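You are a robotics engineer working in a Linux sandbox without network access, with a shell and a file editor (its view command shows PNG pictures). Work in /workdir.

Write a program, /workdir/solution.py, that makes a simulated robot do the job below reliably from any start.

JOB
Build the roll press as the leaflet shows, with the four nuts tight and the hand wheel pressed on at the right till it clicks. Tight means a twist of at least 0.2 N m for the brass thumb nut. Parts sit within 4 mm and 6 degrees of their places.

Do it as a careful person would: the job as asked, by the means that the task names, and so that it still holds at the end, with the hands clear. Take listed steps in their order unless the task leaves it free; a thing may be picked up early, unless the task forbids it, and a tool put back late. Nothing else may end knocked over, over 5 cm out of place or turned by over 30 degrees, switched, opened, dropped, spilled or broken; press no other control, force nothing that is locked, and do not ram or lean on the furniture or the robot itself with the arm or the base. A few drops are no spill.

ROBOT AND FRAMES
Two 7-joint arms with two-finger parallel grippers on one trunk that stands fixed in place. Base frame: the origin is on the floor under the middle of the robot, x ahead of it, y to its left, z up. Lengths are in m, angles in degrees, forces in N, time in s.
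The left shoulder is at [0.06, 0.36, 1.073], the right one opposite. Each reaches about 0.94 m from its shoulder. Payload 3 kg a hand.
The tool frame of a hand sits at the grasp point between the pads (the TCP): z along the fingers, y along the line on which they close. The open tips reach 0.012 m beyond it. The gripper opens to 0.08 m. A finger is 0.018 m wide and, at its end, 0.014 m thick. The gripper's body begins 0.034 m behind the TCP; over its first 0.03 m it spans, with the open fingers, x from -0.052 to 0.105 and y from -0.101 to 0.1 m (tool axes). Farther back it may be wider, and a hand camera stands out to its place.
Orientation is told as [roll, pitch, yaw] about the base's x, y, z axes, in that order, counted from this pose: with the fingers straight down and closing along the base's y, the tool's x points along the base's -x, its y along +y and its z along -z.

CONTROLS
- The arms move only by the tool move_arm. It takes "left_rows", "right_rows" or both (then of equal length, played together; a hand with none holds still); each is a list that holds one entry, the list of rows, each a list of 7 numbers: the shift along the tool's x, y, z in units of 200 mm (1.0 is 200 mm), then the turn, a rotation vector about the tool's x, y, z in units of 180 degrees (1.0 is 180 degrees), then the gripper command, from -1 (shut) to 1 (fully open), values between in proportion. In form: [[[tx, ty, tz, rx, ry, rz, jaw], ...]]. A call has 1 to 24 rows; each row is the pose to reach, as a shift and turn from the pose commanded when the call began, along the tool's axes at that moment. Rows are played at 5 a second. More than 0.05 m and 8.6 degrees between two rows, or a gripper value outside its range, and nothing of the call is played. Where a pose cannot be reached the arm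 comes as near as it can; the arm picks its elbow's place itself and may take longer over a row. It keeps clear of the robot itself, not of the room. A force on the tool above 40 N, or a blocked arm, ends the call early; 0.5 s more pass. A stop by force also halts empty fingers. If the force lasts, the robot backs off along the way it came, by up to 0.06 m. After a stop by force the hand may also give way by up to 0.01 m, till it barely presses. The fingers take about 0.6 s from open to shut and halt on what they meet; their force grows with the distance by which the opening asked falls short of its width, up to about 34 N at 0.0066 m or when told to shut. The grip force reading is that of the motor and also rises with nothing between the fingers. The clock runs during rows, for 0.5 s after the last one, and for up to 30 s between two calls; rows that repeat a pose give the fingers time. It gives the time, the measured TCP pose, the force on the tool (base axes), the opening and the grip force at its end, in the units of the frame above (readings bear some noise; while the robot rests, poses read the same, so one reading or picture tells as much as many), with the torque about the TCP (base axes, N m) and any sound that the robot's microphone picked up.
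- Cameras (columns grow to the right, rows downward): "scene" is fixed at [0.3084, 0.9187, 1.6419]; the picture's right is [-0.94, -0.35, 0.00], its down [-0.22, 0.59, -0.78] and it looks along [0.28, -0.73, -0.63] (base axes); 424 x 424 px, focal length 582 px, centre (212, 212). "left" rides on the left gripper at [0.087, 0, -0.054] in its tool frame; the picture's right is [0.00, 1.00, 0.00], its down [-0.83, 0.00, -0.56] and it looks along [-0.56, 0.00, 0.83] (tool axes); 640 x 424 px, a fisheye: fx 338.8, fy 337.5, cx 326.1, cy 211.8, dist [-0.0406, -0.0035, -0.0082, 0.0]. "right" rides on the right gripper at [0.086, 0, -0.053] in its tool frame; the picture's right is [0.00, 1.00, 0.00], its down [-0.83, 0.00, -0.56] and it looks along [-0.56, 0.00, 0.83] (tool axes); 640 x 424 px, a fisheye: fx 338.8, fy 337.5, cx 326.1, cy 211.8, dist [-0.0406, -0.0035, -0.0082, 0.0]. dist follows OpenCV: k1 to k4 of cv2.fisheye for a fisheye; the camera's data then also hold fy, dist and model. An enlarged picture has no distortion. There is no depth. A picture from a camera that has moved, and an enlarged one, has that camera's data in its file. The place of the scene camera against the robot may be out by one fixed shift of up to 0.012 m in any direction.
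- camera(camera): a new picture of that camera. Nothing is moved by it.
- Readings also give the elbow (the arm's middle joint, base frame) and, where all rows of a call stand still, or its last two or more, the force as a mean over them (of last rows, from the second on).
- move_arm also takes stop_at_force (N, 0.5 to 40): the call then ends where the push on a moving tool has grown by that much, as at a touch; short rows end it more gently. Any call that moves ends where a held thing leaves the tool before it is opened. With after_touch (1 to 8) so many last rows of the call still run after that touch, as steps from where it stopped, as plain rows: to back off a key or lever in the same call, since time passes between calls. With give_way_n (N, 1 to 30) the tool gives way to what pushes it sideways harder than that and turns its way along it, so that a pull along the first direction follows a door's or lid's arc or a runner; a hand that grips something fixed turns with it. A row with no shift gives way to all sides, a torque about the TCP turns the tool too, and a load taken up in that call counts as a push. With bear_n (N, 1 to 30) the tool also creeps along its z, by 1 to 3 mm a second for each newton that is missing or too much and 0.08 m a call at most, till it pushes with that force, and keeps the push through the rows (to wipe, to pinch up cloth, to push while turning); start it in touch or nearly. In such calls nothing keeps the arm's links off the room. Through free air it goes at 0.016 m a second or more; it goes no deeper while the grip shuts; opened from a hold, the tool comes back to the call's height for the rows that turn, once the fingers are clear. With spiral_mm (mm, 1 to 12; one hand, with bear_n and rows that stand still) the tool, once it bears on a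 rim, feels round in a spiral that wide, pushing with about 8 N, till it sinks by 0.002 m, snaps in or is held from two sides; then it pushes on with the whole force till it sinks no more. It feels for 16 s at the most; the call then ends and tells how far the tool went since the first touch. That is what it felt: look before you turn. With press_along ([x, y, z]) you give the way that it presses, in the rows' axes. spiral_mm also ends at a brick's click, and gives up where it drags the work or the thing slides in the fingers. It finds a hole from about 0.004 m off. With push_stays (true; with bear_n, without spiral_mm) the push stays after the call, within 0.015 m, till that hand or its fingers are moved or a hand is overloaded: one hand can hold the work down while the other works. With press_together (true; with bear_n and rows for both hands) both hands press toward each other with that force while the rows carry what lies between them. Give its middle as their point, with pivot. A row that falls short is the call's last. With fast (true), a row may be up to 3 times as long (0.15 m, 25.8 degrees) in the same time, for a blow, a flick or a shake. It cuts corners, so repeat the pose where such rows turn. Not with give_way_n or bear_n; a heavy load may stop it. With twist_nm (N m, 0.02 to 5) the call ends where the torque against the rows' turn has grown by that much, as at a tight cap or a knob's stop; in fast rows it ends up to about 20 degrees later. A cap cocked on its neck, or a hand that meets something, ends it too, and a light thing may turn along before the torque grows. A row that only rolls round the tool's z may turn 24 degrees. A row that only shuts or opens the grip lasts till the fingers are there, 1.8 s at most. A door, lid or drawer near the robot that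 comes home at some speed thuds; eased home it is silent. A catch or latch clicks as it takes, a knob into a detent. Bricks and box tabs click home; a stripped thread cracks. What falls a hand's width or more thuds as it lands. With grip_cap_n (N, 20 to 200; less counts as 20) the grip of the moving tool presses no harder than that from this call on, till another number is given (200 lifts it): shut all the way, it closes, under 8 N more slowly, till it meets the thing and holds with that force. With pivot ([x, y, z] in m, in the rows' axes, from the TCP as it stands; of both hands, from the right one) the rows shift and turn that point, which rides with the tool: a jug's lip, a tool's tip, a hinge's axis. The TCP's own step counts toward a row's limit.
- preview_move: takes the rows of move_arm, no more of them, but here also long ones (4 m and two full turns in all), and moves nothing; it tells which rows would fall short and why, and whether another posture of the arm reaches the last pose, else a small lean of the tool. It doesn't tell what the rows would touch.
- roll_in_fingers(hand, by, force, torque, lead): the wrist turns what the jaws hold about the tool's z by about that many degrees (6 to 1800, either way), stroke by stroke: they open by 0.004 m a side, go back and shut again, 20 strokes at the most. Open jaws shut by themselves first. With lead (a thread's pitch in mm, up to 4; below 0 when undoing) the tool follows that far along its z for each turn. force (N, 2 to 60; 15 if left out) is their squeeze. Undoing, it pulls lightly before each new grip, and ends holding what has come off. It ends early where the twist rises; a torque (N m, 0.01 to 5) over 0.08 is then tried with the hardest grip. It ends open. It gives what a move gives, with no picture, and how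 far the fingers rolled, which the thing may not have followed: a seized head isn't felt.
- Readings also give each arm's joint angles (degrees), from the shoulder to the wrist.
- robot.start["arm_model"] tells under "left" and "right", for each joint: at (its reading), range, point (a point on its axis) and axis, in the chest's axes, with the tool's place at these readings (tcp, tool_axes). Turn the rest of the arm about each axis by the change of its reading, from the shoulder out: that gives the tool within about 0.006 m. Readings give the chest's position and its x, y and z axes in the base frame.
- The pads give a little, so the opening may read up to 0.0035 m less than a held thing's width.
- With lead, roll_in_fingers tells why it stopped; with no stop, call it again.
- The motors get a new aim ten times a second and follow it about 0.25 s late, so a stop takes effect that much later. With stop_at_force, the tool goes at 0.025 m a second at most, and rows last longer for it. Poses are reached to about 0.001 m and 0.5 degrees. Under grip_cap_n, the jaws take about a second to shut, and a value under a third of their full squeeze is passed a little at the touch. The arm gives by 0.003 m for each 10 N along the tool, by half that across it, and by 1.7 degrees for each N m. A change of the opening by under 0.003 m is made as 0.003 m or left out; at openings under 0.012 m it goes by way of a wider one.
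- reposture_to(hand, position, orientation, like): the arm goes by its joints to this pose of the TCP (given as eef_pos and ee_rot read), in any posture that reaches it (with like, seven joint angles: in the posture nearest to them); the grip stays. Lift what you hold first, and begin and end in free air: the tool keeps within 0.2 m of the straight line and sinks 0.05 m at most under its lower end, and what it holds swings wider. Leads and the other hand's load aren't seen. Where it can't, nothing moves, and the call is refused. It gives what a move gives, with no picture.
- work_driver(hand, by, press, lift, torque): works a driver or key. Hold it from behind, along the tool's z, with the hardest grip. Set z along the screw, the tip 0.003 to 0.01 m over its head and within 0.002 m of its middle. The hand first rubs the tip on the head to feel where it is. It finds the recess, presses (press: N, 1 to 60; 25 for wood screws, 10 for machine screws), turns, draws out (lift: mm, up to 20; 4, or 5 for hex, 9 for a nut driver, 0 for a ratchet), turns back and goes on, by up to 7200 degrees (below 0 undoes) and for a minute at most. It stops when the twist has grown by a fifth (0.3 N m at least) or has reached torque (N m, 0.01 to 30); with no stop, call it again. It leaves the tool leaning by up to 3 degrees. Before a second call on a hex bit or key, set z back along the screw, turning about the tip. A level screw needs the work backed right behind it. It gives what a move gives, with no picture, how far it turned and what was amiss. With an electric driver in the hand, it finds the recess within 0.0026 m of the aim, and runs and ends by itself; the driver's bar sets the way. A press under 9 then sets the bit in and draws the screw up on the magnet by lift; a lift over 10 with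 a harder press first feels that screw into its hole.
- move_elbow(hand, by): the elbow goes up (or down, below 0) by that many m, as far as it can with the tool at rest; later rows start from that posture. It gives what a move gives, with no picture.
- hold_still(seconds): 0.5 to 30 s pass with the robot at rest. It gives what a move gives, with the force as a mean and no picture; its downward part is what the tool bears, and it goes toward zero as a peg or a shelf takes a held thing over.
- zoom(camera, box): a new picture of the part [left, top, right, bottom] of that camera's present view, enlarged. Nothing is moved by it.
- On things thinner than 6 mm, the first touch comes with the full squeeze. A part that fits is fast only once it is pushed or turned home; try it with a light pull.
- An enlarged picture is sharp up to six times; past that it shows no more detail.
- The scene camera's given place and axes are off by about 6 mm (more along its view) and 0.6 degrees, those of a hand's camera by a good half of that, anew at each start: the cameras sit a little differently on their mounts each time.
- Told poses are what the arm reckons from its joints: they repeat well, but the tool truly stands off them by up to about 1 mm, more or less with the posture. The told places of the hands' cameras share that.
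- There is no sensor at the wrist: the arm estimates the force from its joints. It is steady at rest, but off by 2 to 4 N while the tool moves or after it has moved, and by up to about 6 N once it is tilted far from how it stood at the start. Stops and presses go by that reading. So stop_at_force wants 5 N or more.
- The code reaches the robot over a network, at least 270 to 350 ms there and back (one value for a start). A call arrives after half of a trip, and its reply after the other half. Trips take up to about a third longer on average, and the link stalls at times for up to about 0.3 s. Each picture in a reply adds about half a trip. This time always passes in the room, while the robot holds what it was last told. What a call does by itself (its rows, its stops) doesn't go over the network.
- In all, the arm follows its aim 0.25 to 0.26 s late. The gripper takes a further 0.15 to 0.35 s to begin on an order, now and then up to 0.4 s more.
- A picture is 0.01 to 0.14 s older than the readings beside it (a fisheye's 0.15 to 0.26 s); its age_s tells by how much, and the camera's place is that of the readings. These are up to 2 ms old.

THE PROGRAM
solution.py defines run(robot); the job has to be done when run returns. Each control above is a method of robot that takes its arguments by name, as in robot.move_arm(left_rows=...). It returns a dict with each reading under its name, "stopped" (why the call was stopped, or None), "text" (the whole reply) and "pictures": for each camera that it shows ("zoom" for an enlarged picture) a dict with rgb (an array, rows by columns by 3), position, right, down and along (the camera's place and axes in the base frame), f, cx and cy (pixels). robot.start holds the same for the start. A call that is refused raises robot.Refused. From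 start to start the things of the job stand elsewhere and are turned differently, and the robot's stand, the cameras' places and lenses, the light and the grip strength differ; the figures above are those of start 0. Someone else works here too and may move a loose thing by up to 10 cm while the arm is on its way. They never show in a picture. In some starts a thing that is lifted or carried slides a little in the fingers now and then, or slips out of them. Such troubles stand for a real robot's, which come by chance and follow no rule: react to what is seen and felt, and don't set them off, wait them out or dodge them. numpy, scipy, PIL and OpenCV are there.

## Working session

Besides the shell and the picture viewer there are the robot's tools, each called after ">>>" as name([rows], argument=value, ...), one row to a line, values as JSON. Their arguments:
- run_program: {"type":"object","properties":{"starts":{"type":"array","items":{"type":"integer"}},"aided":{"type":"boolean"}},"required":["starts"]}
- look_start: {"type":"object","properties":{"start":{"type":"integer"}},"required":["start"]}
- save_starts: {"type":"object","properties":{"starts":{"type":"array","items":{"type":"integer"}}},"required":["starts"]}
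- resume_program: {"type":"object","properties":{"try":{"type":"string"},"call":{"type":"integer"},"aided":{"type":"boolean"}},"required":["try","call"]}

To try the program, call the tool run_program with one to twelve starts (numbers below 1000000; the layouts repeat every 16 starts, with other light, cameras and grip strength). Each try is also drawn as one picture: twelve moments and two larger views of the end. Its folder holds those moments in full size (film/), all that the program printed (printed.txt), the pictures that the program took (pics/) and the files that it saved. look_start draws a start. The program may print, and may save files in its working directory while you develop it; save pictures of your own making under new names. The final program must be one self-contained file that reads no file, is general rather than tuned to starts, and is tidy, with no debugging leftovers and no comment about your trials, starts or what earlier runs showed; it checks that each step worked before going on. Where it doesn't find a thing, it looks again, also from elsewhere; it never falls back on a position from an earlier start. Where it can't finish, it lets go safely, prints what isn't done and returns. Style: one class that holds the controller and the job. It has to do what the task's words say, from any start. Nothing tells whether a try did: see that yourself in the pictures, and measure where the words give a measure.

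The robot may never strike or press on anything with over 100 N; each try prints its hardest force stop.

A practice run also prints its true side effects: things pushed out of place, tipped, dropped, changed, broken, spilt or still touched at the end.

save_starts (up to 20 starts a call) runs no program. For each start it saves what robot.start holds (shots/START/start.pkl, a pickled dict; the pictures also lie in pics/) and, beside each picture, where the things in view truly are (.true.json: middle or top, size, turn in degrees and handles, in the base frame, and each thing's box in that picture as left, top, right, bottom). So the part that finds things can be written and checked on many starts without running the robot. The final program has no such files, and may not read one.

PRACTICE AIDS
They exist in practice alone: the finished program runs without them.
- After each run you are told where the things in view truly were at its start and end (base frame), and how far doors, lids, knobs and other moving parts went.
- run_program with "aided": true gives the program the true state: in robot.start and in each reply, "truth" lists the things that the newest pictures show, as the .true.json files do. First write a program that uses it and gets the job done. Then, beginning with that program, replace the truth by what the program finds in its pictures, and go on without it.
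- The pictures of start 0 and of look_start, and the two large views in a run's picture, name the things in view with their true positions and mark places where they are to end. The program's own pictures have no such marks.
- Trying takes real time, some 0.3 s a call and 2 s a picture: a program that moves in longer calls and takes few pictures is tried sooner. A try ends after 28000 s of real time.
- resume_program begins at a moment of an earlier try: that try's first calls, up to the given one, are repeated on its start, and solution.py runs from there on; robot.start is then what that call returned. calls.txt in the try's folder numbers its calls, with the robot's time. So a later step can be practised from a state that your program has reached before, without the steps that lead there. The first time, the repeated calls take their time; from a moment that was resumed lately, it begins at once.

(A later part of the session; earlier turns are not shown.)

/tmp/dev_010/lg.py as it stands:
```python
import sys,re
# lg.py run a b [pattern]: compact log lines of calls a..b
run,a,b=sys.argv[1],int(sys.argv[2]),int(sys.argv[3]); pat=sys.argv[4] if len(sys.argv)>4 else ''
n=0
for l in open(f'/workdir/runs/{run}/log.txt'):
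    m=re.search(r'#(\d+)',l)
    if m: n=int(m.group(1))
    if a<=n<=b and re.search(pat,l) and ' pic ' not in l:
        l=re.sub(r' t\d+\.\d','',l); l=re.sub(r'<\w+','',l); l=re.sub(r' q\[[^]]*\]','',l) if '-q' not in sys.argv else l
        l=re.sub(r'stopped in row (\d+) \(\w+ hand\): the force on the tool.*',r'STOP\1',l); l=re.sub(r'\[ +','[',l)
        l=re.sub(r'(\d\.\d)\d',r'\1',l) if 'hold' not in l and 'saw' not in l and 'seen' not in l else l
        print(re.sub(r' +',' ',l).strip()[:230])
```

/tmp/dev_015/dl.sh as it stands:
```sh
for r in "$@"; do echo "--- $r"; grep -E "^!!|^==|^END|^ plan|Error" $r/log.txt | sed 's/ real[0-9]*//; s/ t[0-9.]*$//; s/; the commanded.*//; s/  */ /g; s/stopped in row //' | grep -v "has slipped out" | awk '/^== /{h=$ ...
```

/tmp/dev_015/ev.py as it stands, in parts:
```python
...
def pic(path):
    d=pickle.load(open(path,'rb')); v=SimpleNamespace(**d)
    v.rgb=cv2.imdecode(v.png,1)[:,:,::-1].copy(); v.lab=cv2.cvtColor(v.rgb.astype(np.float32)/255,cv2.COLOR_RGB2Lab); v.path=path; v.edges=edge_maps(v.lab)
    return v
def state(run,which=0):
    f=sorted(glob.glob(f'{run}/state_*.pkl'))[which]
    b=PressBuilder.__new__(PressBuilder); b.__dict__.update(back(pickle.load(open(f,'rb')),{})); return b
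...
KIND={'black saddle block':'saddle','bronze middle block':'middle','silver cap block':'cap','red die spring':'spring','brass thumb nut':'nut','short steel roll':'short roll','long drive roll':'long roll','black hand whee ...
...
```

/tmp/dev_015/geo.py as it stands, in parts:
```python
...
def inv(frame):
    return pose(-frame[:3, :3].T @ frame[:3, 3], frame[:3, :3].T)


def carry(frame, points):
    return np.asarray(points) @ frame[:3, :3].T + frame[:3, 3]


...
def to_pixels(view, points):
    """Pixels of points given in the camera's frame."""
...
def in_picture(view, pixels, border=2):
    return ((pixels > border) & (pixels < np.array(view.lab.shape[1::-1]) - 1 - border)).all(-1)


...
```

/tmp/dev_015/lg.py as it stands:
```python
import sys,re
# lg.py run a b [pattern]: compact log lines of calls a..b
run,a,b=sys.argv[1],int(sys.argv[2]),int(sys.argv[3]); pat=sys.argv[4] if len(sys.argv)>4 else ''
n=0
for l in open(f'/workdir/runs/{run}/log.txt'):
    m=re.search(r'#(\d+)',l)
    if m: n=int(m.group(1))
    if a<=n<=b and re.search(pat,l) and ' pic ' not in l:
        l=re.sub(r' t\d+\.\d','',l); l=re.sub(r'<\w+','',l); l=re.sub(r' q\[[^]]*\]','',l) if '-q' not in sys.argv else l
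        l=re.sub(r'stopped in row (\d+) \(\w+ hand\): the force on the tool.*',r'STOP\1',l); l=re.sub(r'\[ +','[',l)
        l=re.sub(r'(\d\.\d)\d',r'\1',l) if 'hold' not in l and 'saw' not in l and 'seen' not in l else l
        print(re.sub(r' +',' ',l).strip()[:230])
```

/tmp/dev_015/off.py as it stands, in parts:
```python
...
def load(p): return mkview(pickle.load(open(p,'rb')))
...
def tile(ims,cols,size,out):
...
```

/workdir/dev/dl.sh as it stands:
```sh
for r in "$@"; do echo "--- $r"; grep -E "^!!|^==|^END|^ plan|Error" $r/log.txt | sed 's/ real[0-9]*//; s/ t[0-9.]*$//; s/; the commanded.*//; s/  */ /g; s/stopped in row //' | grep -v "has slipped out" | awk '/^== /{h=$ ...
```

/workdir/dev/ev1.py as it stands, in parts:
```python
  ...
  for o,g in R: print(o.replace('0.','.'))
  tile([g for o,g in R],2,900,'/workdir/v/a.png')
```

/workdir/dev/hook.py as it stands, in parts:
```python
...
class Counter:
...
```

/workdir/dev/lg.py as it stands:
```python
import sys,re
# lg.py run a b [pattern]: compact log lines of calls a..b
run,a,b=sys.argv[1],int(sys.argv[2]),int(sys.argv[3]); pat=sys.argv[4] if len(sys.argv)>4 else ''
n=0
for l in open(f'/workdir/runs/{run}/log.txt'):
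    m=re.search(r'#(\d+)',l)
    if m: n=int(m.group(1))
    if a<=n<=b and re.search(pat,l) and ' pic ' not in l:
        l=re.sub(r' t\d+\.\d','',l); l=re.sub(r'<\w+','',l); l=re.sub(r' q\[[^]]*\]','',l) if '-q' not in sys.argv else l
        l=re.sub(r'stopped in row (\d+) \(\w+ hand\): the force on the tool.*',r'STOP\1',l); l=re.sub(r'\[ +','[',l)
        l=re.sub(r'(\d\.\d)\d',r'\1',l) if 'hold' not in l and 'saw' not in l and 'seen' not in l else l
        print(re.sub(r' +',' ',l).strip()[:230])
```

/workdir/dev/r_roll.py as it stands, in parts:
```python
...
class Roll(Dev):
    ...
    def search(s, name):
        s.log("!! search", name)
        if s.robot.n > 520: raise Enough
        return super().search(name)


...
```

>>> run_program(starts=[64,65,67,69,70,71,72,75,76,79], aided=true)

```text
start 64: the program ran to its end; ended at 563 s after 221 calls; force stops 0; side effects: rp spring0 on the floor; picture: runs/017_start64/film.png
truly, at the start (base frame, m): black saddle block middle [0.58, -0.038, 0.754], turned -174.0 degrees; black saddle block middle [0.789, 0.352, 0.754], turned 97.0 degrees; bronze middle block middle [0.886, 0.109, 0.757], turned -166.0 degrees; bronze middle block middle [0.657, 0.246, 0.757], turned -48.0 degrees; silver cap block middle [0.751, 0.082, 0.752], turned -76.0 degrees; silver cap block middle [0.652, -0.013, 0.752], turned -101.0 degrees; short steel roll middle [0.892, -0.384, 0.763], turned -179.0 degrees; long drive roll middle [0.826, -0.396, 0.763], turned -179.0 degrees; red die spring middle [0.701, -0.257, 0.752], turned -123.0 degrees; red die spring middle [0.748, -0.549, 0.752], turned -86.0 degrees; red die spring middle [0.627, -0.428, 0.752], turned -12.0 degrees; red die spring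 middle [0.618, -0.199, 0.752], turned -87.0 degrees; brass thumb nut middle [0.623, -0.251, 0.748], turned -16.0 degrees; brass thumb nut middle [0.687, -0.384, 0.748], turned 25.0 degrees; brass thumb nut middle [0.584, -0.334, 0.748], turned 56.0 degrees; brass thumb nut middle [0.66, -0.487, 0.748], turned 118.0 degrees
truly, at the end (base frame, m): black saddle block middle [0.779, -0.152, 0.794], turned 90.0 degrees; black saddle block middle [0.78, -0.049, 0.794], turned -90.0 degrees; bronze middle block middle [0.78, -0.152, 0.825], turned -90.0 degrees; bronze middle block middle [0.78, -0.048, 0.825], turned 90.0 degrees; silver cap block middle [0.751, 0.082, 0.752], turned -76.0 degrees; silver cap block middle [0.652, -0.013, 0.752], turned -101.0 degrees; short steel roll middle [0.78, -0.099, 0.807], turned 0.0 degrees; long drive roll middle [0.78, -0.11, 0.842], turned 180.0 degrees; red die spring middle [0.748, -0.549, 0.752], turned -86.0 degrees; red die spring middle [0.627, -0.428, 0.752], turned -12.0 degrees; red die spring middle [0.618, -0.199, 0.752], turned -87.0 degrees; brass thumb nut middle [0.618, -0.246, 0.748], turned -22.0 degrees; brass thumb nut middle [0.687, -0.384, 0.748], turned 25.0 degrees; brass thumb nut middle [0.584, -0.334, 0.748], turned 56.0 degrees; brass thumb nut middle [0.66, -0.487, 0.748], turned 118.0 degrees; black hand wheel middle [0.657, 0.137, 0.756], turned -132.0 degrees

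start 65: the program ran to its end; ended at 1713 s after 536 calls; force stops 0; side effects: none; picture: runs/017_start65/film.png
truly, at the start (base frame, m): black saddle block middle [0.657, 0.058, 0.754], turned 167.0 degrees; black saddle block middle [0.65, 0.5, 0.754], turned 49.0 degrees; bronze middle block middle [0.748, 0.279, 0.757], turned 119.0 degrees; bronze middle block middle [0.627, 0.379, 0.757], turned -148.0 degrees; silver cap block middle [0.731, 0.405, 0.752], turned 87.0 degrees; silver cap block middle [0.902, 0.164, 0.752], turned 69.0 degrees; short steel roll middle [0.769, -0.199, 0.763], turned 170.0 degrees; long drive roll middle [0.702, -0.199, 0.763], turned 170.0 degrees; red die spring middle [0.648, -0.02, 0.752], turned -121.0 degrees; red die spring middle [0.746, -0.419, 0.752], turned 42.0 degrees; red die spring middle [0.787, -0.323, 0.752], turned 75.0 degrees; red die spring middle [0.751, -0.083, 0.752], turned -92.0 degrees; brass thumb nut middle [0.843, -0.073, 0.748], turned -93.0 degrees; brass thumb nut middle [0.596, -0.04, 0.748], turned -110.0 degrees; brass thumb nut middle [0.591, -0.139, 0.748], turned -148.0 degrees; brass thumb nut middle [0.588, -0.339, 0.748], turned -72.0 degrees
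truly, at the end (base frame, m): black saddle block middle [0.78, 0.048, 0.794], turned 90.0 degrees; black saddle block middle [0.78, 0.152, 0.794], turned 90.0 degrees; bronze middle block middle [0.78, 0.152, 0.825], turned 90.0 degrees; bronze middle block middle [0.78, 0.048, 0.825], turned -90.0 degrees; silver cap block middle [0.731, 0.405, 0.752], turned 87.0 degrees; silver cap block middle [0.902, 0.164, 0.752], turned 69.0 degrees; short steel roll middle [0.78, 0.101, 0.807], turned 0.0 degrees; long drive roll middle [0.642, 0.07, 0.757], turned -29.0 degrees; red die spring middle [0.648, -0.02, 0.752], turned -121.0 degrees; red die spring middle [0.746, -0.419, 0.752], turned 42.0 degrees; red die spring middle [0.787, -0.323, 0.752], turned 75.0 degrees; red die spring middle [0.553, -0.08, 0.748], turned -157.0 degrees; brass thumb nut middle [0.843, -0.073, 0.748], turned -93.0 degrees; brass thumb nut middle [0.592, -0.037, 0.748], turned -124.0 degrees; brass thumb nut middle [0.591, -0.139, 0.748], turned -148.0 degrees; brass thumb nut middle [0.588, -0.339, 0.748], turned -72.0 degrees

start 67: the program ran to its end; ended at 610 s after 236 calls; force stops 0; side effects: none; picture: runs/017_start67/film.png
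truly, at the start (base frame, m): black saddle block middle [0.693, 0.342, 0.754], turned -87.0 degrees; black saddle block middle [0.642, 0.518, 0.754], turned 5.0 degrees; bronze middle block middle [0.844, 0.28, 0.757], turned 134.0 degrees; bronze middle block middle [0.65, 0.036, 0.757], turned -61.0 degrees; silver cap block middle [0.722, 0.495, 0.752], turned 26.0 degrees; silver cap block middle [0.891, 0.133, 0.752], turned -135.0 degrees; short steel roll middle [0.908, -0.252, 0.763], turned -171.0 degrees; long drive roll middle [0.845, -0.273, 0.763], turned -171.0 degrees; red die spring middle [0.762, -0.145, 0.752], turned 34.0 degrees; red die spring middle [0.616, -0.145, 0.752], turned -58.0 degrees; red die spring middle [0.582, -0.202, 0.752], turned -50.0 degrees; red die spring middle [0.606, -0.402, 0.752], turned 36.0 degrees; brass thumb nut middle [0.661, -0.144, 0.748], turned 155.0 degrees; brass thumb nut middle [0.714, -0.325, 0.748], turned 83.0 degrees; brass thumb nut middle [0.618, -0.322, 0.748], turned -46.0 degrees; brass thumb nut middle [0.794, -0.414, 0.748], turned -19.0 degrees
truly, at the end (base frame, m): black saddle block middle [0.78, -0.052, 0.794], turned 90.0 degrees; black saddle block middle [0.779, 0.052, 0.794], turned 90.0 degrees; bronze middle block middle [0.78, 0.052, 0.825], turned 89.0 degrees; bronze middle block middle [0.78, -0.052, 0.825], turned -90.0 degrees; silver cap block middle [0.722, 0.495, 0.752], turned 26.0 degrees; silver cap block middle [0.891, 0.133, 0.752], turned -135.0 degrees; short steel roll middle [0.78, 0.0, 0.807], turned -180.0 degrees; long drive roll middle [0.78, -0.011, 0.842], turned -180.0 degrees; red die spring middle [0.762, -0.145, 0.752], turned 34.0 degrees; red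 die spring middle [0.616, -0.145, 0.752], turned -58.0 degrees; red die spring middle [0.582, -0.202, 0.752], turned -50.0 degrees; red die spring middle [0.606, -0.402, 0.752], turned 36.0 degrees; brass thumb nut middle [0.661, -0.144, 0.748], turned 155.0 degrees; brass thumb nut middle [0.714, -0.325, 0.748], turned 83.0 degrees; brass thumb nut middle [0.618, -0.322, 0.748], turned -46.0 degrees; brass thumb nut middle [0.794, -0.414, 0.748], turned -19.0 degrees

start 69: the program ran to its end; ended at 1673 s after 497 calls; force stops 0; side effects: none; picture: runs/017_start69/film.png
truly, at the start (base frame, m): black saddle block middle [0.758, 0.489, 0.754], turned -126.0 degrees; black saddle block middle [0.832, 0.24, 0.754], turned -25.0 degrees; bronze middle block middle [0.763, 0.299, 0.757], turned -174.0 degrees; bronze middle block middle [0.857, 0.394, 0.757], turned -111.0 degrees; silver cap block middle [0.611, -0.004, 0.752], turned -114.0 degrees; silver cap block middle [0.64, 0.314, 0.752], turned -135.0 degrees; short steel roll middle [0.811, -0.21, 0.763], turned -162.0 degrees; long drive roll middle [0.752, -0.242, 0.763], turned -162.0 degrees; red die spring middle [0.748, -0.367, 0.752], turned 119.0 degrees; red die spring middle [0.796, -0.482, 0.752], turned -146.0 degrees; red die spring middle [0.691, 0.086, 0.752], turned -4.0 degrees; red die spring middle [0.628, -0.151, 0.752], turned 57.0 degrees; brass thumb nut middle [0.596, -0.063, 0.748], turned 43.0 degrees; brass thumb nut middle [0.657, -0.334, 0.748], turned -29.0 degrees; brass thumb nut middle [0.681, -0.394, 0.748], turned -79.0 degrees; brass thumb nut middle [0.579, -0.336, 0.748], turned -25.0 degrees
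truly, at the end (base frame, m): black saddle block middle [0.78, 0.052, 0.794], turned -90.0 degrees; black saddle block middle [0.781, -0.052, 0.794], turned -91.0 degrees; bronze middle block middle [0.763, 0.299, 0.757], turned -174.0 degrees; bronze middle block middle [0.857, 0.394, 0.757], turned -111.0 degrees; silver cap block middle [0.611, -0.004, 0.752], turned -114.0 degrees; silver cap block middle [0.64, 0.314, 0.752], turned -135.0 degrees; short steel roll middle [0.82, -0.132, 0.757], turned -71.0 degrees; long drive roll middle [0.753, -0.246, 0.763], turned 18.0 degrees; red die spring middle [0.748, -0.367, 0.752], turned 119.0 degrees; red die spring middle [0.796, -0.482, 0.752], turned -146.0 degrees; red die spring middle [0.691, 0.086, 0.752], turned -4.0 degrees; red die spring middle [0.628, -0.151, 0.752], turned 57.0 degrees; brass thumb nut middle [0.596, -0.063, 0.748], turned 43.0 degrees; brass thumb nut middle [0.657, -0.334, 0.748], turned -29.0 degrees; brass thumb nut middle [0.681, -0.394, 0.748], turned -79.0 degrees; brass thumb nut middle [0.579, -0.336, 0.748], turned -25.0 degrees
Not done: short roll, middle, long roll, cap, spring, nut, wheel (no short roll is to be seen).

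start 70: the program ran to its end; ended at 1878 s after 546 calls; force stops 0; side effects: none; picture: runs/017_start70/film.png
truly, at the start (base frame, m): black saddle block middle [0.818, 0.195, 0.754], turned -43.0 degrees; black saddle block middle [0.891, 0.154, 0.754], turned 13.0 degrees; bronze middle block middle [0.745, 0.504, 0.757], turned -123.0 degrees; bronze middle block middle [0.839, 0.292, 0.757], turned 142.0 degrees; silver cap block middle [0.607, 0.375, 0.752], turned 147.0 degrees; silver cap block middle [0.754, 0.311, 0.752], turned -144.0 degrees; short steel roll middle [0.857, -0.299, 0.763], turned -174.0 degrees; long drive roll middle [0.793, -0.318, 0.763], turned -174.0 degrees; red die spring middle [0.718, -0.431, 0.752], turned -57.0 degrees; red die spring middle [0.678, -0.094, 0.752], turned -40.0 degrees; red die spring middle [0.814, -0.119, 0.752], turned -87.0 degrees; red die spring middle [0.584, -0.034, 0.752], turned 67.0 degrees; brass thumb nut middle [0.629, -0.156, 0.748], turned 130.0 degrees; brass thumb nut middle [0.657, -0.329, 0.748], turned 127.0 degrees; brass thumb nut middle [0.707, -0.221, 0.748], turned 98.0 degrees; brass thumb nut middle [0.604, -0.4, 0.748], turned 45.0 degrees
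truly, at the end (base frame, m): black saddle block middle [0.779, 0.052, 0.794], turned -90.0 degrees; black saddle block middle [0.78, -0.051, 0.794], turned -90.0 degrees; bronze middle block middle [0.745, 0.504, 0.757], turned -123.0 degrees; bronze middle block middle [0.839, 0.292, 0.757], turned 142.0 degrees; silver cap block middle [0.607, 0.375, 0.752], turned 147.0 degrees; silver cap block middle [0.754, 0.311, 0.752], turned -144.0 degrees; short steel roll middle [0.792, -0.213, 0.757], turned 60.0 degrees; long drive roll middle [0.793, -0.318, 0.763], turned -174.0 degrees; red die spring middle [0.718, -0.431, 0.752], turned -57.0 degrees; red die spring middle [0.678, -0.094, 0.752], turned -40.0 degrees; red die spring middle [0.851, -0.104, 0.748], turned 103.0 degrees; red die spring middle [0.584, -0.034, 0.752], turned 67.0 degrees; brass thumb nut middle [0.629, -0.156, 0.748], turned 130.0 degrees; brass thumb nut middle [0.657, -0.329, 0.748], turned 127.0 degrees; brass thumb nut middle [0.707, -0.221, 0.748], turned 98.0 degrees; brass thumb nut middle [0.604, -0.4, 0.748], turned 45.0 degrees
Not done: short roll, middle, long roll, cap, spring, nut, wheel (no short roll is to be seen).

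start 71: the program ran to its end; ended at 1940 s after 585 calls; force stops 0; side effects: none; picture: runs/017_start71/film.png
truly, at the start (base frame, m): black saddle block middle [0.718, 0.451, 0.754], turned 159.0 degrees; black saddle block middle [0.699, 0.658, 0.754], turned 40.0 degrees; bronze middle block middle [0.634, 0.482, 0.757], turned -98.0 degrees; bronze middle block middle [0.848, 0.426, 0.757], turned -55.0 degrees; silver cap block middle [0.627, 0.668, 0.752], turned -11.0 degrees; silver cap block middle [0.669, 0.262, 0.752], turned 27.0 degrees; short steel roll middle [0.842, -0.077, 0.763], turned -144.0 degrees; long drive roll middle [0.796, -0.125, 0.763], turned -144.0 degrees; red die spring middle [0.735, 0.03, 0.752], turned 108.0 degrees; red die spring middle [0.693, 0.067, 0.752], turned -47.0 degrees; red die spring middle [0.65, 0.112, 0.752], turned 70.0 degrees; red die spring middle [0.706, -0.242, 0.752], turned 145.0 degrees; brass thumb nut middle [0.685, -0.014, 0.748], turned 44.0 degrees; brass thumb nut middle [0.604, -0.023, 0.748], turned 136.0 degrees; brass thumb nut middle [0.593, -0.115, 0.748], turned -101.0 degrees; brass thumb nut middle [0.597, -0.277, 0.748], turned -144.0 degrees
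truly, at the end (base frame, m): black saddle block middle [0.78, 0.148, 0.794], turned -89.0 degrees; black saddle block middle [0.78, 0.251, 0.794], turned 91.0 degrees; bronze middle block middle [0.629, 0.484, 0.757], turned -98.0 degrees; bronze middle block middle [0.848, 0.426, 0.757], turned -55.0 degrees; silver cap block middle [0.627, 0.668, 0.752], turned -11.0 degrees; silver cap block middle [0.669, 0.262, 0.752], turned 27.0 degrees; short steel roll middle [0.639, -0.173, 0.757], turned 150.0 degrees; long drive roll middle [0.716, 0.363, 0.757], turned -90.0 degrees; red die spring middle [0.735, 0.03, 0.752], turned 108.0 degrees; red die spring middle [0.693, 0.067, 0.752], turned -47.0 degrees; red die spring middle [0.65, 0.112, 0.752], turned 70.0 degrees; red die spring middle [0.706, -0.242, 0.752], turned 145.0 degrees; brass thumb nut middle [0.685, -0.014, 0.748], turned 44.0 degrees; brass thumb nut middle [0.604, -0.023, 0.748], turned 136.0 degrees; brass thumb nut middle [0.593, -0.115, 0.748], turned -101.0 degrees; brass thumb nut middle [0.597, -0.277, 0.748], turned -144.0 degrees

start 72: the program ran to its end; ended at 1949 s after 580 calls; force stops 0; side effects: none; picture: runs/017_start72/film.png
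truly, at the start (base frame, m): black saddle block middle [0.692, 0.287, 0.754], turned -84.0 degrees; black saddle block middle [0.63, 0.369, 0.754], turned -76.0 degrees; bronze middle block middle [0.861, 0.445, 0.757], turned -142.0 degrees; bronze middle block middle [0.733, -0.018, 0.757], turned -89.0 degrees; silver cap block middle [0.831, 0.284, 0.752], turned -78.0 degrees; silver cap block middle [0.634, 0.164, 0.752], turned 161.0 degrees; short steel roll middle [0.796, -0.209, 0.763], turned 177.0 degrees; long drive roll middle [0.729, -0.217, 0.763], turned 177.0 degrees; red die spring middle [0.86, -0.041, 0.752], turned -157.0 degrees; red die spring middle [0.772, -0.086, 0.752], turned -141.0 degrees; red die spring middle [0.694, -0.07, 0.752], turned -140.0 degrees; red die spring middle [0.661, -0.136, 0.752], turned 128.0 degrees; brass thumb nut middle [0.639, -0.034, 0.748], turned -33.0 degrees; brass thumb nut middle [0.615, -0.144, 0.748], turned -107.0 degrees; brass thumb nut middle [0.585, -0.24, 0.748], turned -40.0 degrees; brass thumb nut middle [0.657, -0.243, 0.748], turned -151.0 degrees
truly, at the end (base frame, m): black saddle block middle [0.78, 0.152, 0.794], turned -90.0 degrees; black saddle block middle [0.78, 0.048, 0.794], turned 90.0 degrees; bronze middle block middle [0.861, 0.445, 0.757], turned -142.0 degrees; bronze middle block middle [0.733, -0.018, 0.757], turned -89.0 degrees; silver cap block middle [0.831, 0.284, 0.752], turned -78.0 degrees; silver cap block middle [0.634, 0.164, 0.752], turned 161.0 degrees; short steel roll middle [0.798, -0.149, 0.762], turned -40.0 degrees; long drive roll middle [0.731, -0.217, 0.763], turned 175.0 degrees; red die spring middle [0.86, -0.041, 0.752], turned -157.0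 degrees; red die spring middle [0.772, -0.086, 0.752], turned -141.0 degrees; red die spring middle [0.694, -0.07, 0.752], turned -140.0 degrees; red die spring middle [0.661, -0.136, 0.752], turned 128.0 degrees; brass thumb nut middle [0.639, -0.034, 0.748], turned -33.0 degrees; brass thumb nut middle [0.615, -0.144, 0.748], turned -107.0 degrees; brass thumb nut middle [0.585, -0.24, 0.748], turned -40.0 degrees; brass thumb nut middle [0.657, -0.243, 0.748], turned -151.0 degrees
Not done: short roll, middle, long roll, cap, spring, nut, wheel (no short roll is to be seen).

start 75: the program ran to its end; ended at 1688 s after 543 calls; force stops 0; side effects: none; picture: runs/017_start75/film.png
truly, at the start (base frame, m): black saddle block middle [0.856, 0.054, 0.754], turned -118.0 degrees; black saddle block middle [0.749, 0.108, 0.754], turned -146.0 degrees; bronze middle block middle [0.883, 0.217, 0.757], turned -65.0 degrees; bronze middle block middle [0.618, 0.368, 0.757], turned -129.0 degrees; silver cap block middle [0.763, 0.244, 0.752], turned 149.0 degrees; silver cap block middle [0.753, 0.374, 0.752], turned 58.0 degrees; short steel roll middle [0.81, -0.366, 0.763], turned -175.0 degrees; long drive roll middle [0.745, -0.383, 0.763], turned -175.0 degrees; red die spring middle [0.625, -0.082, 0.752], turned 47.0 degrees; red die spring middle [0.606, -0.259, 0.752], turned 55.0 degrees; red die spring middle [0.867, -0.177, 0.752], turned 109.0 degrees; red die spring middle [0.88, -0.283, 0.752], turned -12.0 degrees; brass thumb nut middle [0.704, -0.241, 0.748], turned 86.0 degrees; brass thumb nut middle [0.621, -0.319, 0.748], turned -40.0 degrees; brass thumb nut middle [0.604, -0.37, 0.748], turned 21.0 degrees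; brass thumb nut middle [0.689, -0.543, 0.748], turned -70.0 degrees
truly, at the end (base frame, m): black saddle block middle [0.78, -0.152, 0.794], turned 90.0 degrees; black saddle block middle [0.78, -0.048, 0.794], turned -90.0 degrees; bronze middle block middle [0.78, -0.152, 0.825], turned -90.0 degrees; bronze middle block middle [0.78, -0.049, 0.825], turned 90.0 degrees; silver cap block middle [0.763, 0.244, 0.752], turned 149.0 degrees; silver cap block middle [0.753, 0.374, 0.752], turned 58.0 degrees; short steel roll middle [0.78, -0.1, 0.807], turned 180.0 degrees; long drive roll middle [0.761, -0.264, 0.757], turned -177.0 degrees; red die spring middle [0.625, -0.082, 0.752], turned 47.0 degrees; red die spring middle [0.606, -0.259, 0.752], turned 55.0 degrees; red die spring middle [0.867, -0.177, 0.752], turned 109.0 degrees; red die spring middle [0.88, -0.283, 0.752], turned -12.0 degrees; brass thumb nut middle [0.704, -0.241, 0.748], turned 86.0 degrees; brass thumb nut middle [0.621, -0.319, 0.748], turned -40.0 degrees; brass thumb nut middle [0.604, -0.37, 0.748], turned 21.0 degrees; brass thumb nut middle [0.689, -0.543, 0.748], turned -70.0 degrees

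start 76: the program ran to its end; ended at 1708 s after 539 calls; force stops 0; side effects: none; picture: runs/017_start76/film.png
truly, at the start (base frame, m): black saddle block middle [0.638, 0.317, 0.754], turned -78.0 degrees; black saddle block middle [0.673, 0.45, 0.754], turned 154.0 degrees; bronze middle block middle [0.876, 0.286, 0.757], turned 38.0 degrees; bronze middle block middle [0.756, 0.258, 0.757], turned -15.0 degrees; silver cap block middle [0.812, 0.522, 0.752], turned -143.0 degrees; silver cap block middle [0.841, 0.396, 0.752], turned 147.0 degrees; short steel roll middle [0.789, -0.207, 0.763], turned -162.0 degrees; long drive roll middle [0.73, -0.238, 0.763], turned -162.0 degrees; red die spring middle [0.6, 0.01, 0.752], turned 72.0 degrees; red die spring middle [0.772, -0.096, 0.752], turned 92.0 degrees; red die spring middle [0.669, -0.4, 0.752], turned 152.0 degrees; red die spring middle [0.601, -0.057, 0.752], turned -82.0 degrees; brass thumb nut middle [0.635, 0.097, 0.748], turned 82.0 degrees; brass thumb nut middle [0.659, -0.075, 0.748], turned -152.0 degrees; brass thumb nut middle [0.611, -0.165, 0.748], turned -122.0 degrees; brass thumb nut middle [0.619, -0.272, 0.748], turned -57.0 degrees
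truly, at the end (base frame, m): black saddle block middle [0.78, 0.048, 0.794], turned 90.0 degrees; black saddle block middle [0.78, 0.152, 0.794], turned -90.0 degrees; bronze middle block middle [0.876, 0.286, 0.757], turned 38.0 degrees; bronze middle block middle [0.756, 0.258, 0.757], turned -15.0 degrees; silver cap block middle [0.812, 0.522, 0.752], turned -143.0 degrees; silver cap block middle [0.841, 0.396, 0.752], turned 147.0 degrees; short steel roll middle [1.183, -0.184, 0.757], turned 0.0 degrees; long drive roll middle [0.73, -0.238, 0.763], turned -162.0 degrees; red die spring middle [0.6, 0.01, 0.752], turned 72.0 degrees; red die spring middle [0.772, -0.096, 0.752], turned 92.0 degrees; red die spring middle [0.669, -0.4, 0.752], turned 152.0 degrees; red die spring middle [0.601, -0.057, 0.752], turned -82.0 degrees; brass thumb nut middle [0.635, 0.097, 0.748], turned 82.0 degrees; brass thumb nut middle [0.659, -0.075, 0.748], turned -152.0 degrees; brass thumb nut middle [0.611, -0.165, 0.748], turned -122.0 degrees; brass thumb nut middle [0.619, -0.272, 0.748], turned -57.0 degrees
Not done: short roll, middle, long roll, cap, spring, nut, wheel (no short roll is to be seen).

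start 79: the program ran to its end; ended at 1681 s after 542 calls; force stops 0; side effects: none; picture: runs/017_start79/film.png
truly, at the start (base frame, m): black saddle block middle [0.812, 0.29, 0.754], turned -72.0 degrees; black saddle block middle [0.62, 0.484, 0.754], turned -175.0 degrees; bronze middle block middle [0.792, 0.369, 0.757], turned -26.0 degrees; bronze middle block middle [0.69, 0.376, 0.757], turned 64.0 degrees; silver cap block middle [0.584, 0.348, 0.752], turned -149.0 degrees; silver cap block middle [0.858, 0.172, 0.752], turned 126.0 degrees; short steel roll middle [0.91, -0.275, 0.763], turned 176.0 degrees; long drive roll middle [0.843, -0.282, 0.763], turned 176.0 degrees; red die spring middle [0.853, -0.12, 0.752], turned -109.0 degrees; red die spring middle [0.625, -0.109, 0.752], turned -53.0 degrees; red die spring middle [0.735, 0.121, 0.752], turned 15.0 degrees; red die spring middle [0.596, -0.29, 0.752], turned -26.0 degrees; brass thumb nut middle [0.653, -0.219, 0.748], turned 43.0 degrees; brass thumb nut middle [0.765, -0.291, 0.748], turned -159.0 degrees; brass thumb nut middle [0.656, -0.273, 0.748], turned 12.0 degrees; brass thumb nut middle [0.707, -0.257, 0.748], turned 51.0 degrees
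truly, at the end (base frame, m): black saddle block middle [0.78, 0.052, 0.794], turned -90.0 degrees; black saddle block middle [0.78, -0.053, 0.794], turned 90.0 degrees; bronze middle block middle [0.78, -0.051, 0.825], turned -90.0 degrees; bronze middle block middle [0.78, 0.051, 0.825], turned 90.0 degrees; silver cap block middle [0.584, 0.348, 0.752], turned -149.0 degrees; silver cap block middle [0.858, 0.172, 0.752], turned 126.0 degrees; short steel roll middle [0.78, 0.0, 0.807], turned -180.0 degrees; long drive roll middle [0.695, -0.264, 0.757], turned -109.0 degrees; red die spring middle [0.853, -0.12, 0.752], turned -109.0 degrees; red die spring middle [0.625, -0.109, 0.752], turned -53.0 degrees; red die spring middle [0.735, 0.121, 0.752], turned 15.0 degrees; red die spring middle [0.596, -0.29, 0.752], turned -26.0 degrees; brass thumb nut middle [0.629, -0.261, 0.748], turned -55.0 degrees; brass thumb nut middle [0.762, -0.304, 0.748], turned -152.0 degrees; brass thumb nut middle [0.654, -0.281, 0.748], turned 14.0 degrees; brass thumb nut middle [0.694, -0.3, 0.748], turned 91.0 degrees
```

```bash
cd /workdir; for n in 64 65 67 69 70 71 72 75 76 79; do echo "-- $n"; awk '/DEVDROP/{f=1} f' runs/017_start$n/log.txt | grep -E "^!!|roll|shor/|long/" | grep -v "slipped out" | sed 's/ real[0-9]*//; s/  */ /g; s/ pick .*->/ ->/; s/plan\[[0-9.s]*\]/plan/; s/saw\[[0-9.s]*\]/saw/' | python3 -c "
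import sys,re
out=[];
for l in sys.stdin:
    l=l.strip()
    if l.startswith('saw'): l='saw '+' '.join(re.findall(r'(?:shor|long)/\d\([^)]*\) s[\d.]+',l))
    l=re.sub(r'(press|TABLE) .*',r'\1',l); l=re.sub(r' t[\d.]+$','',l)
    out.append(l[:75].replace('!! ','').replace('setback: ','').replace(' roll',''))
print(' | '.join(out[:17]))"; done
```

```text
-- 64
DEVDROP short 804.1 -164.0 944.7 90 0 -3 | saw shor/0(750,-283,144) s0.42 | about[10s] short [ 756.36 -288.4 757.19] tip 0 s0.65 [([0.757, -0.2 | == short #114 | plan short right c17 w34 -> press | hold short [ 0.09 -0.32 0.75] [ 0.01 -0.02 -0.25] True | seen short 0.85 -0.9 | == long #183 | plan long right c17 w34 -> press | saw long/0(826,-385,1) s0.69 | DEVDROP long 807.9 -283.4 895.6 91 0 0 | saw long/0(806,-276,1) s0.67 | about[12s] long [ 806.73 -275.1 756.13] tip 0 s0.62 [([0.807, -0.28 | == long #206 | plan long right c16 w34 -> press | hold long [ 0.51 -0.42 -0.41] [0.01 0.06 0.1 ] True | seen long 0.94 -0.8
-- 65
DEVDROP short 772.9 -58.1 906.9 85 0 -17 | saw shor/0(777,-54,-1) s0.72 | == short #76 | plan short right c42 w34 -> press | hold short [0.56 0.78 0.17] [-0.03 -0.14 0.2 ] True | seen short 0.81 -0.9 | == long #123 | plan long right c42 w34 -> press | saw long/0(704,-188,-10) s0.73 | DEVDROP long 736.0 -68.5 931.7 84 -0 -16 | saw long/0(739,-54,-5) s0.68 | about[12s] long None [([0.738, -0.064, 0.757], 90)] | about[12s] long None [([0.738, -0.064, 0.757], 90)] | == long #160 | plan long right c42 w34 -> press | saw long/0(739,-54,-6) s0.72 | about[11s] long None [([0.738, -0.064, 0.757], 90)]
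-- 67
DEVDROP short 822.1 -95.4 950.4 93 1 -11 | saw shor/0(884,-171,94) s0.62 long/0(843,-262,5) s0.54 | about[11s] short [ 885.31 -170.9 756.31] tip 0 s0.62 [([0.884, -0.1 | == short #113 | plan short right c135 w34 -> TABLE | hold short [ 1.46 -0.76 -0.71] [-0.05 -0.02 -0.21] True | plan short right c45 w34 -> press | saw shor/0(709,-198,-180) s0.56 | plan short right c41 w34 -> press | saw shor/0(709,-198,0) s0.55 | hold short [-2.06 -0.31 1. ] [ 0.01 0.1 -0.43] True | seen short 0.9 -0.8 | == long #171 | plan long right c22 w34 -> press | saw long/0(844,-263,5) s0.43 | plan long right c31 w34 -> press | saw long/0(845,-270,5) s0.69
-- 69
DEVDROP short 791.0 -68.5 947.9 96 -0 -4 | about[11s] short None [([0.82, -0.132, 0.757], 90)] | about[12s] short None [([0.82, -0.132, 0.757], 90)] | == short #136 | search short | saw shor/0(822,-131,110) s0.65 | plan short right c136 w34 -> TABLE | saw long/0(820,-132,110) s0.68 | search short | about[11s] short None [([0.82, -0.132, 0.757], 90)] | about[12s] short None [([0.82, -0.132, 0.757], 90)] | no short is to be seen | == short #235 | search short | about[11s] short None [([0.82, -0.132, 0.757], 90)] | about[11s] short None [([0.82, -0.132, 0.757], 90)] | no short is to be seen
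-- 70
DEVDROP short 805.3 -110.7 948.6 92 0 -6 | saw shor/0(791,-215,60) s0.61 long/0(792,-307,7) s0.54 | about[11s] short None [([0.792, -0.213, 0.757], 90)] | about[11s] short None [] | == short #118 | plan short right c51 w34 -> press | saw long/0(791,-214,60) s0.76 | saw long/0(790,-308,6) s0.60 | search short | saw long/0(790,-307,5) s0.46 | saw long/0(791,-308,6) s0.44 | saw long/0(791,-309,6) s0.73 | about[11s] short None [] | about[11s] short None [([0.792, -0.213, 0.757], 90)] | no short is to be seen | == short #207 | search short
-- 71

-- 72
DEVDROP short 791.5 -149.6 841.9 88 0 -7 | saw long/0(795,-132,20) s0.40 | about[11s] short None [([0.798, -0.149, 0.762], 81)] | about[11s] short None [] | == short #102 | search short | saw long/0(803,-148,8) s0.67 | saw shor/0(801,-147,7) s0.52 | plan short right c46 w34 -> press | saw long/0(733,-206,-5) s0.78 shor/0(798,-140,-1) s0.38 | plan short right c44 w34 -> press | search short | saw long/0(803,-148,8) s0.72 | saw shor/0(801,-146,-173) s0.51 | plan short right c46 w34 -> press | saw long/0(733,-206,-5) s0.75 | search short
-- 75
DEVDROP short 794.8 -234.1 942.9 93 -0 0 | about[10s] short None [([0.796, -0.228, 0.77], 111)] | about[11s] short None [([0.796, -0.228, 0.77], 111)] | == short #116 | search short | about[11s] short None [([0.796, -0.228, 0.77], 111)] | about[11s] short None [([0.796, -0.228, 0.77], 111)] | no short is to be seen | == short #201 | search short | about[10s] short None [([0.796, -0.228, 0.77], 111)] | about[10s] short None [([0.796, -0.228, 0.77], 111)] | no short is to be seen | == short #285 | search short | about[10s] short None [([0.796, -0.228, 0.77], 111)] | about[10s] short None [([0.796, -0.228, 0.77], 111)]
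-- 76
DEVDROP short 787.4 -112.2 858.5 102 0 -11 | about[10s] short None [] | about[11s] short None [] | == short #106 | search short | about[11s] short None [] | about[12s] short None [] | no short is to be seen | == short #191 | search short | about[10s] short None [] | about[10s] short None [] | no short is to be seen | == short #278 | search short | about[10s] short None [] | about[10s] short None []
-- 79
DEVDROP short 793.4 -40.1 950.2 90 -0 -7 | saw long/0(844,-271,-4) s0.70 | about[10s] short [775.45 -15.85 811.3 ] tip 25 s0.77 [([0.775, -0.0 | == short #90 | plan short right c470 w34 -> TABLE | hold short [ 0.94 -0.48 -2.4 ] [-0.01 1.23 -0.11] True | saw shor/0(634,119,-180) s0.61 | plan short right c44 w34 -> press | saw shor/0(634,119,-180) s0.50 | hold short [-2.65 -0.29 1.28] [ 0.01 0.11 -0.45] True | seen short 0.75 -3.3 | seen short 0.89 -0.4 | == long #158 | plan long right c21 w34 -> press | saw long/0(845,-272,-3) s0.59 | DEVDROP long 796.6 -77.3 943.9 89 0 -5 | about[10s] long None []
```

```bash
cd /workdir; bash dev/dl.sh runs/017_start71 | head -14; python3 dev/lg.py 017_start71 50 125 'plan|saw|hold|!!|confirm|seen|==' | cut -c1-210 | head -30; echo; python3 dev/lg.py 017_start65 160 260 'plan|saw|hold|!!|confirm|seen|==' | cut -c1-170 | head -16; echo;  awk '/DEVDROP long/{f=1} f' runs/017_start79/log.txt | grep -E "^!!|plan|saw.*(long|shor)|confirm" | cut -c1-170 | head -12;  awk '/DEVDROP long/{f=1} f' runs/017_start75/log.txt | grep -E "^!!|plan|saw.*(long|shor)|confirm" | cut -c1-170 | head -8
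```

```text
--- runs/017_start71
== saddle #53  plan[0.8s] saddle left c29 w20 pick 716.2 453.6 759.5 69 0 -0 -> press 779.3 148.9 908.4 -0 0 -0
!! setback: 2 (left hand): the held thing left the tool
== saddle #62  plan[0.9s] saddle left c29 w20 pick 714.8 452.5 759.5 69 0 -0 -> press 779.3 148.9 908.4 -0 0 -0
!! setback: 6 (left hand): the held thing left the tool
== short roll #87  plan[5.1s] short roll left c53 w34 pick 629.7 -176.2 758.4 63 -11 1 -> press 779.5 209.9 807.9 -90 10 -0
!! search short roll
 plan[3.1s] short roll left c44 w34 pick 631.7 -161.4 758.4 60 0 -0 -> press 779.5 200.9 807.9 -90 0 -0
 plan[71.9s] short roll left c245 w34 pick 783.0 -114.2 768.2 -238 -5 -27 -> TABLE 817.5 51.1 762.3 -212 -2 -22
 plan[11.4s] short roll left c150 w34 pick 783.1 -114.6 768.2 -238 -5 -27 -> TABLE 724.0 354.0 762.4 -30 10 17
 plan[7.5s] short roll left c139 w34 pick 780.9 -104.8 764.5 -54 -13 -17 -> TABLE 693.0 348.1 758.4 0 -2 -20
!! about[11s] short roll [ 788.43 -115.35 761.9 ] tip 0 s0.61 [([0.639, -0.173, 0.757], 90)]
 plan[54.6s] short roll left c153 w34 pick 786.1 -112.1 764.3 -205 -11 -25 -> TABLE 700.0 347.9 758.8 -180 2 -28
 plan[0.5s] short roll left c19 w34 pick 704.0 348.0 758.4 -0 -0 0 -> press 779.5 200.9 807.9 -90 0 -0
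seen saddle 0.96 -1.0
== saddle #53 real214
plan[0.8s] saddle left c29 w20 pick 716.2 453.6 759.5 69 0 -0 -> press 779.3 148.9 908.4 -0 0 -0
saw[1.2s] midd/0(632,482,172) s0.74 f0.80; sadd/0(717,451,69) s0.88 f0.92; whee/0(634,405,-0) s0.86 f0.90 | n 16 -> 16
!! setback: stopped in row 2 (left hand): the held thing left the tool; the commanded pose is now the measured one
saw[1.9s] sadd/0(715,452,69) s0.85 f0.92; midd/0(844,427,34) s0.75 f0.82; cap/0(666,264,117) s0.86 f0.74 | n 15 -> 16
== saddle #62 real243
plan[0.9s] saddle left c29 w20 pick 714.8 452.5 759.5 69 0 -0 -> press 779.3 148.9 908.4 -0 0 -0
saw[1.3s] midd/0(628,484,171) s0.71 f0.81; sadd/0(716,451,69) s0.89 f0.90; whee/0(634,405,-0) s0.86 f0.90 | n 16 -> 16
!! setback: stopped in row 6 (left hand): the held thing left the tool; the commanded pose is now the measured one
saw[1.5s] midd/0(627,485,172) s0.82 f0.84; cap/0(666,263,117) s0.93 f0.82; midd/0(844,426,34) s0.68 f0.81; sadd/0(703,356,31) s0.77 f0.93; nut/0(683,-9,0) s0.97 f0.79; spri/0(648,115,0) s0.94 f0.96; spri/0(691,
== saddle #72 real278
plan[0.7s] saddle left c56 w20 pick 702.6 355.6 759.5 31 -10 17 -> press 779.3 148.9 908.4 -180 -0 -20
saw[0.8s] whee/0(634,405,-0) s0.95 f0.89; sadd/0(703,355,31) s0.78 f0.91; cap/0(667,263,117) s0.85 f0.76 | n 16 -> 16
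hold saddle [-1.11 0.04 1.35] [0.04 0.05 0.05] True
seen saddle 1.0 -0.5
== short roll #87 real358
plan[13.0s] short roll right c106 w34 pick 841.5 -77.0 764.5 125 -1 -16 -> TABLE 640.0 -172.0 758.4 60 -9 5
saw[0.3s] shor/0(842,-77,36) s0.74 f0.51 | n 15 -> 15
hold short roll [-1.21 -0.04 5.43] [-0.13 0.05 0.71] True
saw[0.8s] shor/0(638,-173,-30) s0.46 f0.61; spri/0(706,-242,0) s0.98 f0.88; nut/0(592,-114,0) s0.96 f0.83 | n 15 -> 15
plan[0.6s] short roll left c20 w34 pick 637.7 -173.0 758.4 -120 -2 -3 -> press 779.5 200.9 807.9 -90 0 -0
saw[1.5s] nut/0(594,-114,0) s0.93 f0.84; spri/0(705,-239,0) s0.69 f0.84 | n 15 -> 15
confirm False
saw[1.7s] long/0(786,-115,36) s0.69 f0.38; shor/0(634,-168,153) s0.46 f0.55; spri/0(693,68,0) s0.99 f0.93; spri/0(734,31,0) s1.00 f0.88; spri/0(704,-240,0) s0.93 f0.90; nut/0(596,-274,0) s0.89 f0.89; nut/0(685,
plan[5.1s] short roll left c53 w34 pick 629.7 -176.2 758.4 63 -11 1 -> press 779.5 209.9 807.9 -90 10 -0
saw[2.6s] spri/0(704,-242,0) s0.91 f0.85; cap/0(640,-164,61) s0.41 f0.85 | n 15 -> 15
saw[2.8s] long/0(787,-115,36) s0.63 f0.36; spri/0(693,68,0) s1.00 f0.93; spri/0(735,31,0) s0.98 f0.92; nut/0(685,-13,0) s0.91 f0.84; nut/0(596,-274,0) s0.86 f0.89; nut/0(604,-22,0) s0.79 f0.92 | n 15 -> 15
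!! search short roll
saw[1.7s] midd/0(627,485,172) s0.85 f0.83; spri/0(647,114,0) s0.93 f0.90 | n 15 -> 15

!! about[12s] long roll None [([0.78, -0.04, 0.77], 90)]
== long roll #160 real771
plan[5.8s] long roll right c42 w34 pick 738.6 -62.6 759.3 85 0 -0 -> press 779.2 91.1 845.2 90 -0 -36
saw[1.0s] nut/0(843,-73,0) s0.99 f0.86; spri/0(648,-19,0) s0.95 f0.85 | n 11 -> 11
confirm False
saw[3.8s] whee/0(659,189,-0) s0.94 f0.70; long/0(739,-54,-6) s0.72 f0.67; spri/0(787,-323,0) s0.94 f0.97; nut/0(592,-37,0) s0.81 f0.93 | n 10 -> 11
!! about[11s] long roll None [([0.78, -0.04, 0.77], 90)]
plan[2.5s] long roll left c76 w34 pick 738.1 -62.6 759.3 84 -20 -2 -> press 779.8 90.8 844.3 90 -20 -0
saw[1.5s] nut/0(841,-73,0) s0.98 f0.86 | n 11 -> 11
confirm False
saw[5.1s] long/0(737,-53,-7) s0.58 f0.73; nut/0(588,-338,0) s1.00 f0.84; nut/0(591,-138,0) s0.79 f0.95 | n 10 -> 11
!! about[12s] long roll None [([0.78, -0.04, 0.77], 90)]
plan[6.6s] long roll left c96 w34 pick 736.7 -44.3 763.2 -95 19 -12 -> press 779.6 108.8 848.3 -90 20 -2
saw[1.3s] nut/0(842,-71,0) s0.85 f0.85; spri/0(648,-19,0) s0.79 f0.96 | n 11 -> 11
confirm False
saw[3.7s] long/0(737,-53,-7) s0.54 f0.71; nut/0(588,-338,0) s1.00 f0.85; nut/0(591,-138,0) s0.77 f0.94 | n 10 -> 11

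!! DEVDROP long roll 796.6 -77.3 943.9 89 0 -5
!! setback: the long roll has slipped out
!! about[10s] long roll None []
!! about[11s] long roll None []
!! search long roll
!! about[11s] long roll None []
!! about[11s] long roll None [([0.695, -0.264, 0.757], 90)]
!! setback: no long roll is to be seen
!! search long roll
!! about[11s] long roll None []
!! about[11s] long roll None [([0.695, -0.264, 0.757], 90)]
!! setback: no long roll is to be seen
!! DEVDROP long roll 760.7 -262.2 905.5 93 -0 0
!! setback: the long roll has slipped out
  saw[3.4s] long/0(761,-254,3) s0.65 f0.61; spri/0(625,-82,0) s1.00 f0.88; nut/0(704,-241,0) s0.80 f0.92 | n 12 -> 12
!! about[10s] long roll None [([0.761, -0.264, 0.757], 90)]
!! about[10s] long roll None [([0.761, -0.264, 0.757], 90)]
```

```bash
cd /workdir; cat > dev/rolls.py <<'EOF'
# pictures of rolls on the bare table, with their true poses
exec(open('/workdir/dev/ev.py').read())
import re
def cases():
    out=[]
    for run in sorted(glob.glob('/workdir/runs/017_*')):
        b=state(run,-1); n={}
        for f in sorted(glob.glob(run+'/p[0-9]*.pkl')):
            if not re.search('look_over|approach|set_down|look_about',f): continue
            d=pickle.load(open(f,'rb'))
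            for t in d['truth'] or []:
                if 'roll' in t['name'] and KIND.get(t['name']) and abs(t['centre'][2]-0.757)<0.0015:
                    out.append((f,KIND[t['name']],t))
    return out
if __name__=='__main__':
    C=cases(); pickle.dump(C,open('/tmp/rolls.pkl','wb')); print(len(C),C[0])
    import collections
    print(collections.Counter((f.split('/')[3][4:],n[:1],tuple(np.round(t['centre'][:2],2))) for f,n,t in C))
EOF
python3 dev/rolls.py | sed 's/np.float64//g'
```

```text
1276 ('/workdir/runs/017_start64/p029_look_over.pkl', 'short roll', {'name': 'short steel roll', 'centre': [0.757, -0.288, 0.757], 'size': [0.034, 0.034, 0.127], 'yaw': -41.0, 'tilt': 90, 'foot_top_z': [0.734, 0.78]})
Counter({('start71', 's', ((0.64), (-0.17))): 208, ('start70', 's', ((0.79), (-0.21))): 195, ('start76', 's', ((1.18), (-0.18))): 193, ('start69', 's', ((0.82), (-0.13))): 163, ('start79', 'l', ((0.7), (-0.26))): 157, ('start71', 'l', ((0.72), (0.36))): 147, ('start65', 'l', ((0.64), (0.07))): 123, ('start65', 'l', ((0.74), (-0.06))): 46, ('start75', 'l', ((0.76), (-0.26))): 13, ('start64', 's', ((0.76), (-0.29))): 8, ('start64', 'l', ((0.81), (-0.29))): 8, ('start67', 's', ((0.88), (-0.17))): 8, ('start67', 's', ((0.71), (-0.2))): 3, ('start65', 's', ((0.78), (-0.05))): 2, ('start79', 's', ((0.63), (0.12))): 2})
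```

```bash
cd /workdir; cat >> dev/rolls.py <<'EOF'
EOF
cat > dev/rolls2.py <<'EOF'
exec(open('/workdir/dev/ev.py').read())
C=pickle.load(open('/tmp/rolls.pkl','rb')); seen=set(); out=[]
for f,name,t in C:
    d=pickle.load(open(f,'rb')); c=np.array(t['centre'])
    key=(f.split('/')[3],name,tuple(np.round(c[:2],2)),tuple(np.round(d['tool'][:3,3]/0.03)),tuple(np.round(d['tool'][:3,0]*2)))
    if key in seen: continue
    seen.add(key); v=SimpleNamespace(**d); v.lab=np.zeros((424,640,3))
    p=carry(inv(v.eye),c[None]); px=to_pixels(v,p)
    if c[0]<1 and in_picture(v,px,50)[0] and np.linalg.norm(c[:2]-v.eye[:2,3])<1.1*(v.eye[2,3]-0.74): out.append((f,name,t))
pickle.dump(out,open('/tmp/rolls2.pkl','wb')); print(len(out))
import collections
print(collections.Counter((f.split('/')[3][9:],n[:1],f.split('_',2)[2][:-4]) for f,n,t in out))
ims=[]; per=collections.Counter()
for f,name,t in out:
    k=(f.split('/')[3],name,round(t['centre'][0],2),'about' in f)
    per[k]+=1
    if per[k]>1 or 'about' in f: continue
    v=pic(f); px=to_pixels(v,carry(inv(v.eye),np.array([t['centre']])))[0].astype(int)
    im=cv2.copyMakeBorder(v.rgb[:,:,::-1],130,130,130,130,0)[px[1]:px[1]+260,px[0]:px[0]+260].copy()
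    cv2.putText(im,f.split('/')[3][9:]+' '+f.split('/')[4][:9],(3,14),0,0.45,(255,0,255),1); ims.append(im)
tile(ims,5,300,'/workdir/v/a.png')
EOF
python3 dev/rolls2.py
```

```text
151
Counter({('65', 'l', 'look_about'): 17, ('69', 's', 'look_about'): 15, ('70', 's', 'look_about'): 11, ('75', 'l', 'look_about'): 10, ('65', 'l', 'look_over'): 9, ('70', 's', 'look_over'): 8, ('71', 's', 'look_over'): 8, ('71', 's', 'look_about'): 7, ('79', 'l', 'look_about'): 7, ('65', 'l', 'approach'): 6, ('64', 'l', 'look_about'): 5, ('67', 's', 'look_about'): 5, ('69', 's', 'look_over'): 5, ('71', 'l', 'look_over'): 5, ('64', 's', 'look_about'): 4, ('79', 'l', 'look_over'): 4, ('71', 's', 'approach'): 3, ('71', 'l', 'look_about'): 3, ('67', 's', 'approach'): 2, ('64', 's', 'look_over'): 1, ('64', 's', 'approach'): 1, ('64', 'l', 'look_over'): 1, ('64', 'l', 'approach'): 1, ('65', 's', 'look_over'): 1, ('65', 's', 'approach'): 1, ('65', 'l', 'set_down'): 1, ('67', 's', 'look_over'): 1, ('67', 's', 'set_down'): 1, ('69', 's', 'approach'): 1, ('70', 's', 'approach'): 1, ('71', 's', 'set_down'): 1, ('71', 'l', 'set_down'): 1, ('71', 'l', 'approach'): 1, ('75', 'l', 'look_over'): 1, ('79', 's', 'set_down'): 1, ('79', 's', 'approach'): 1})
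```

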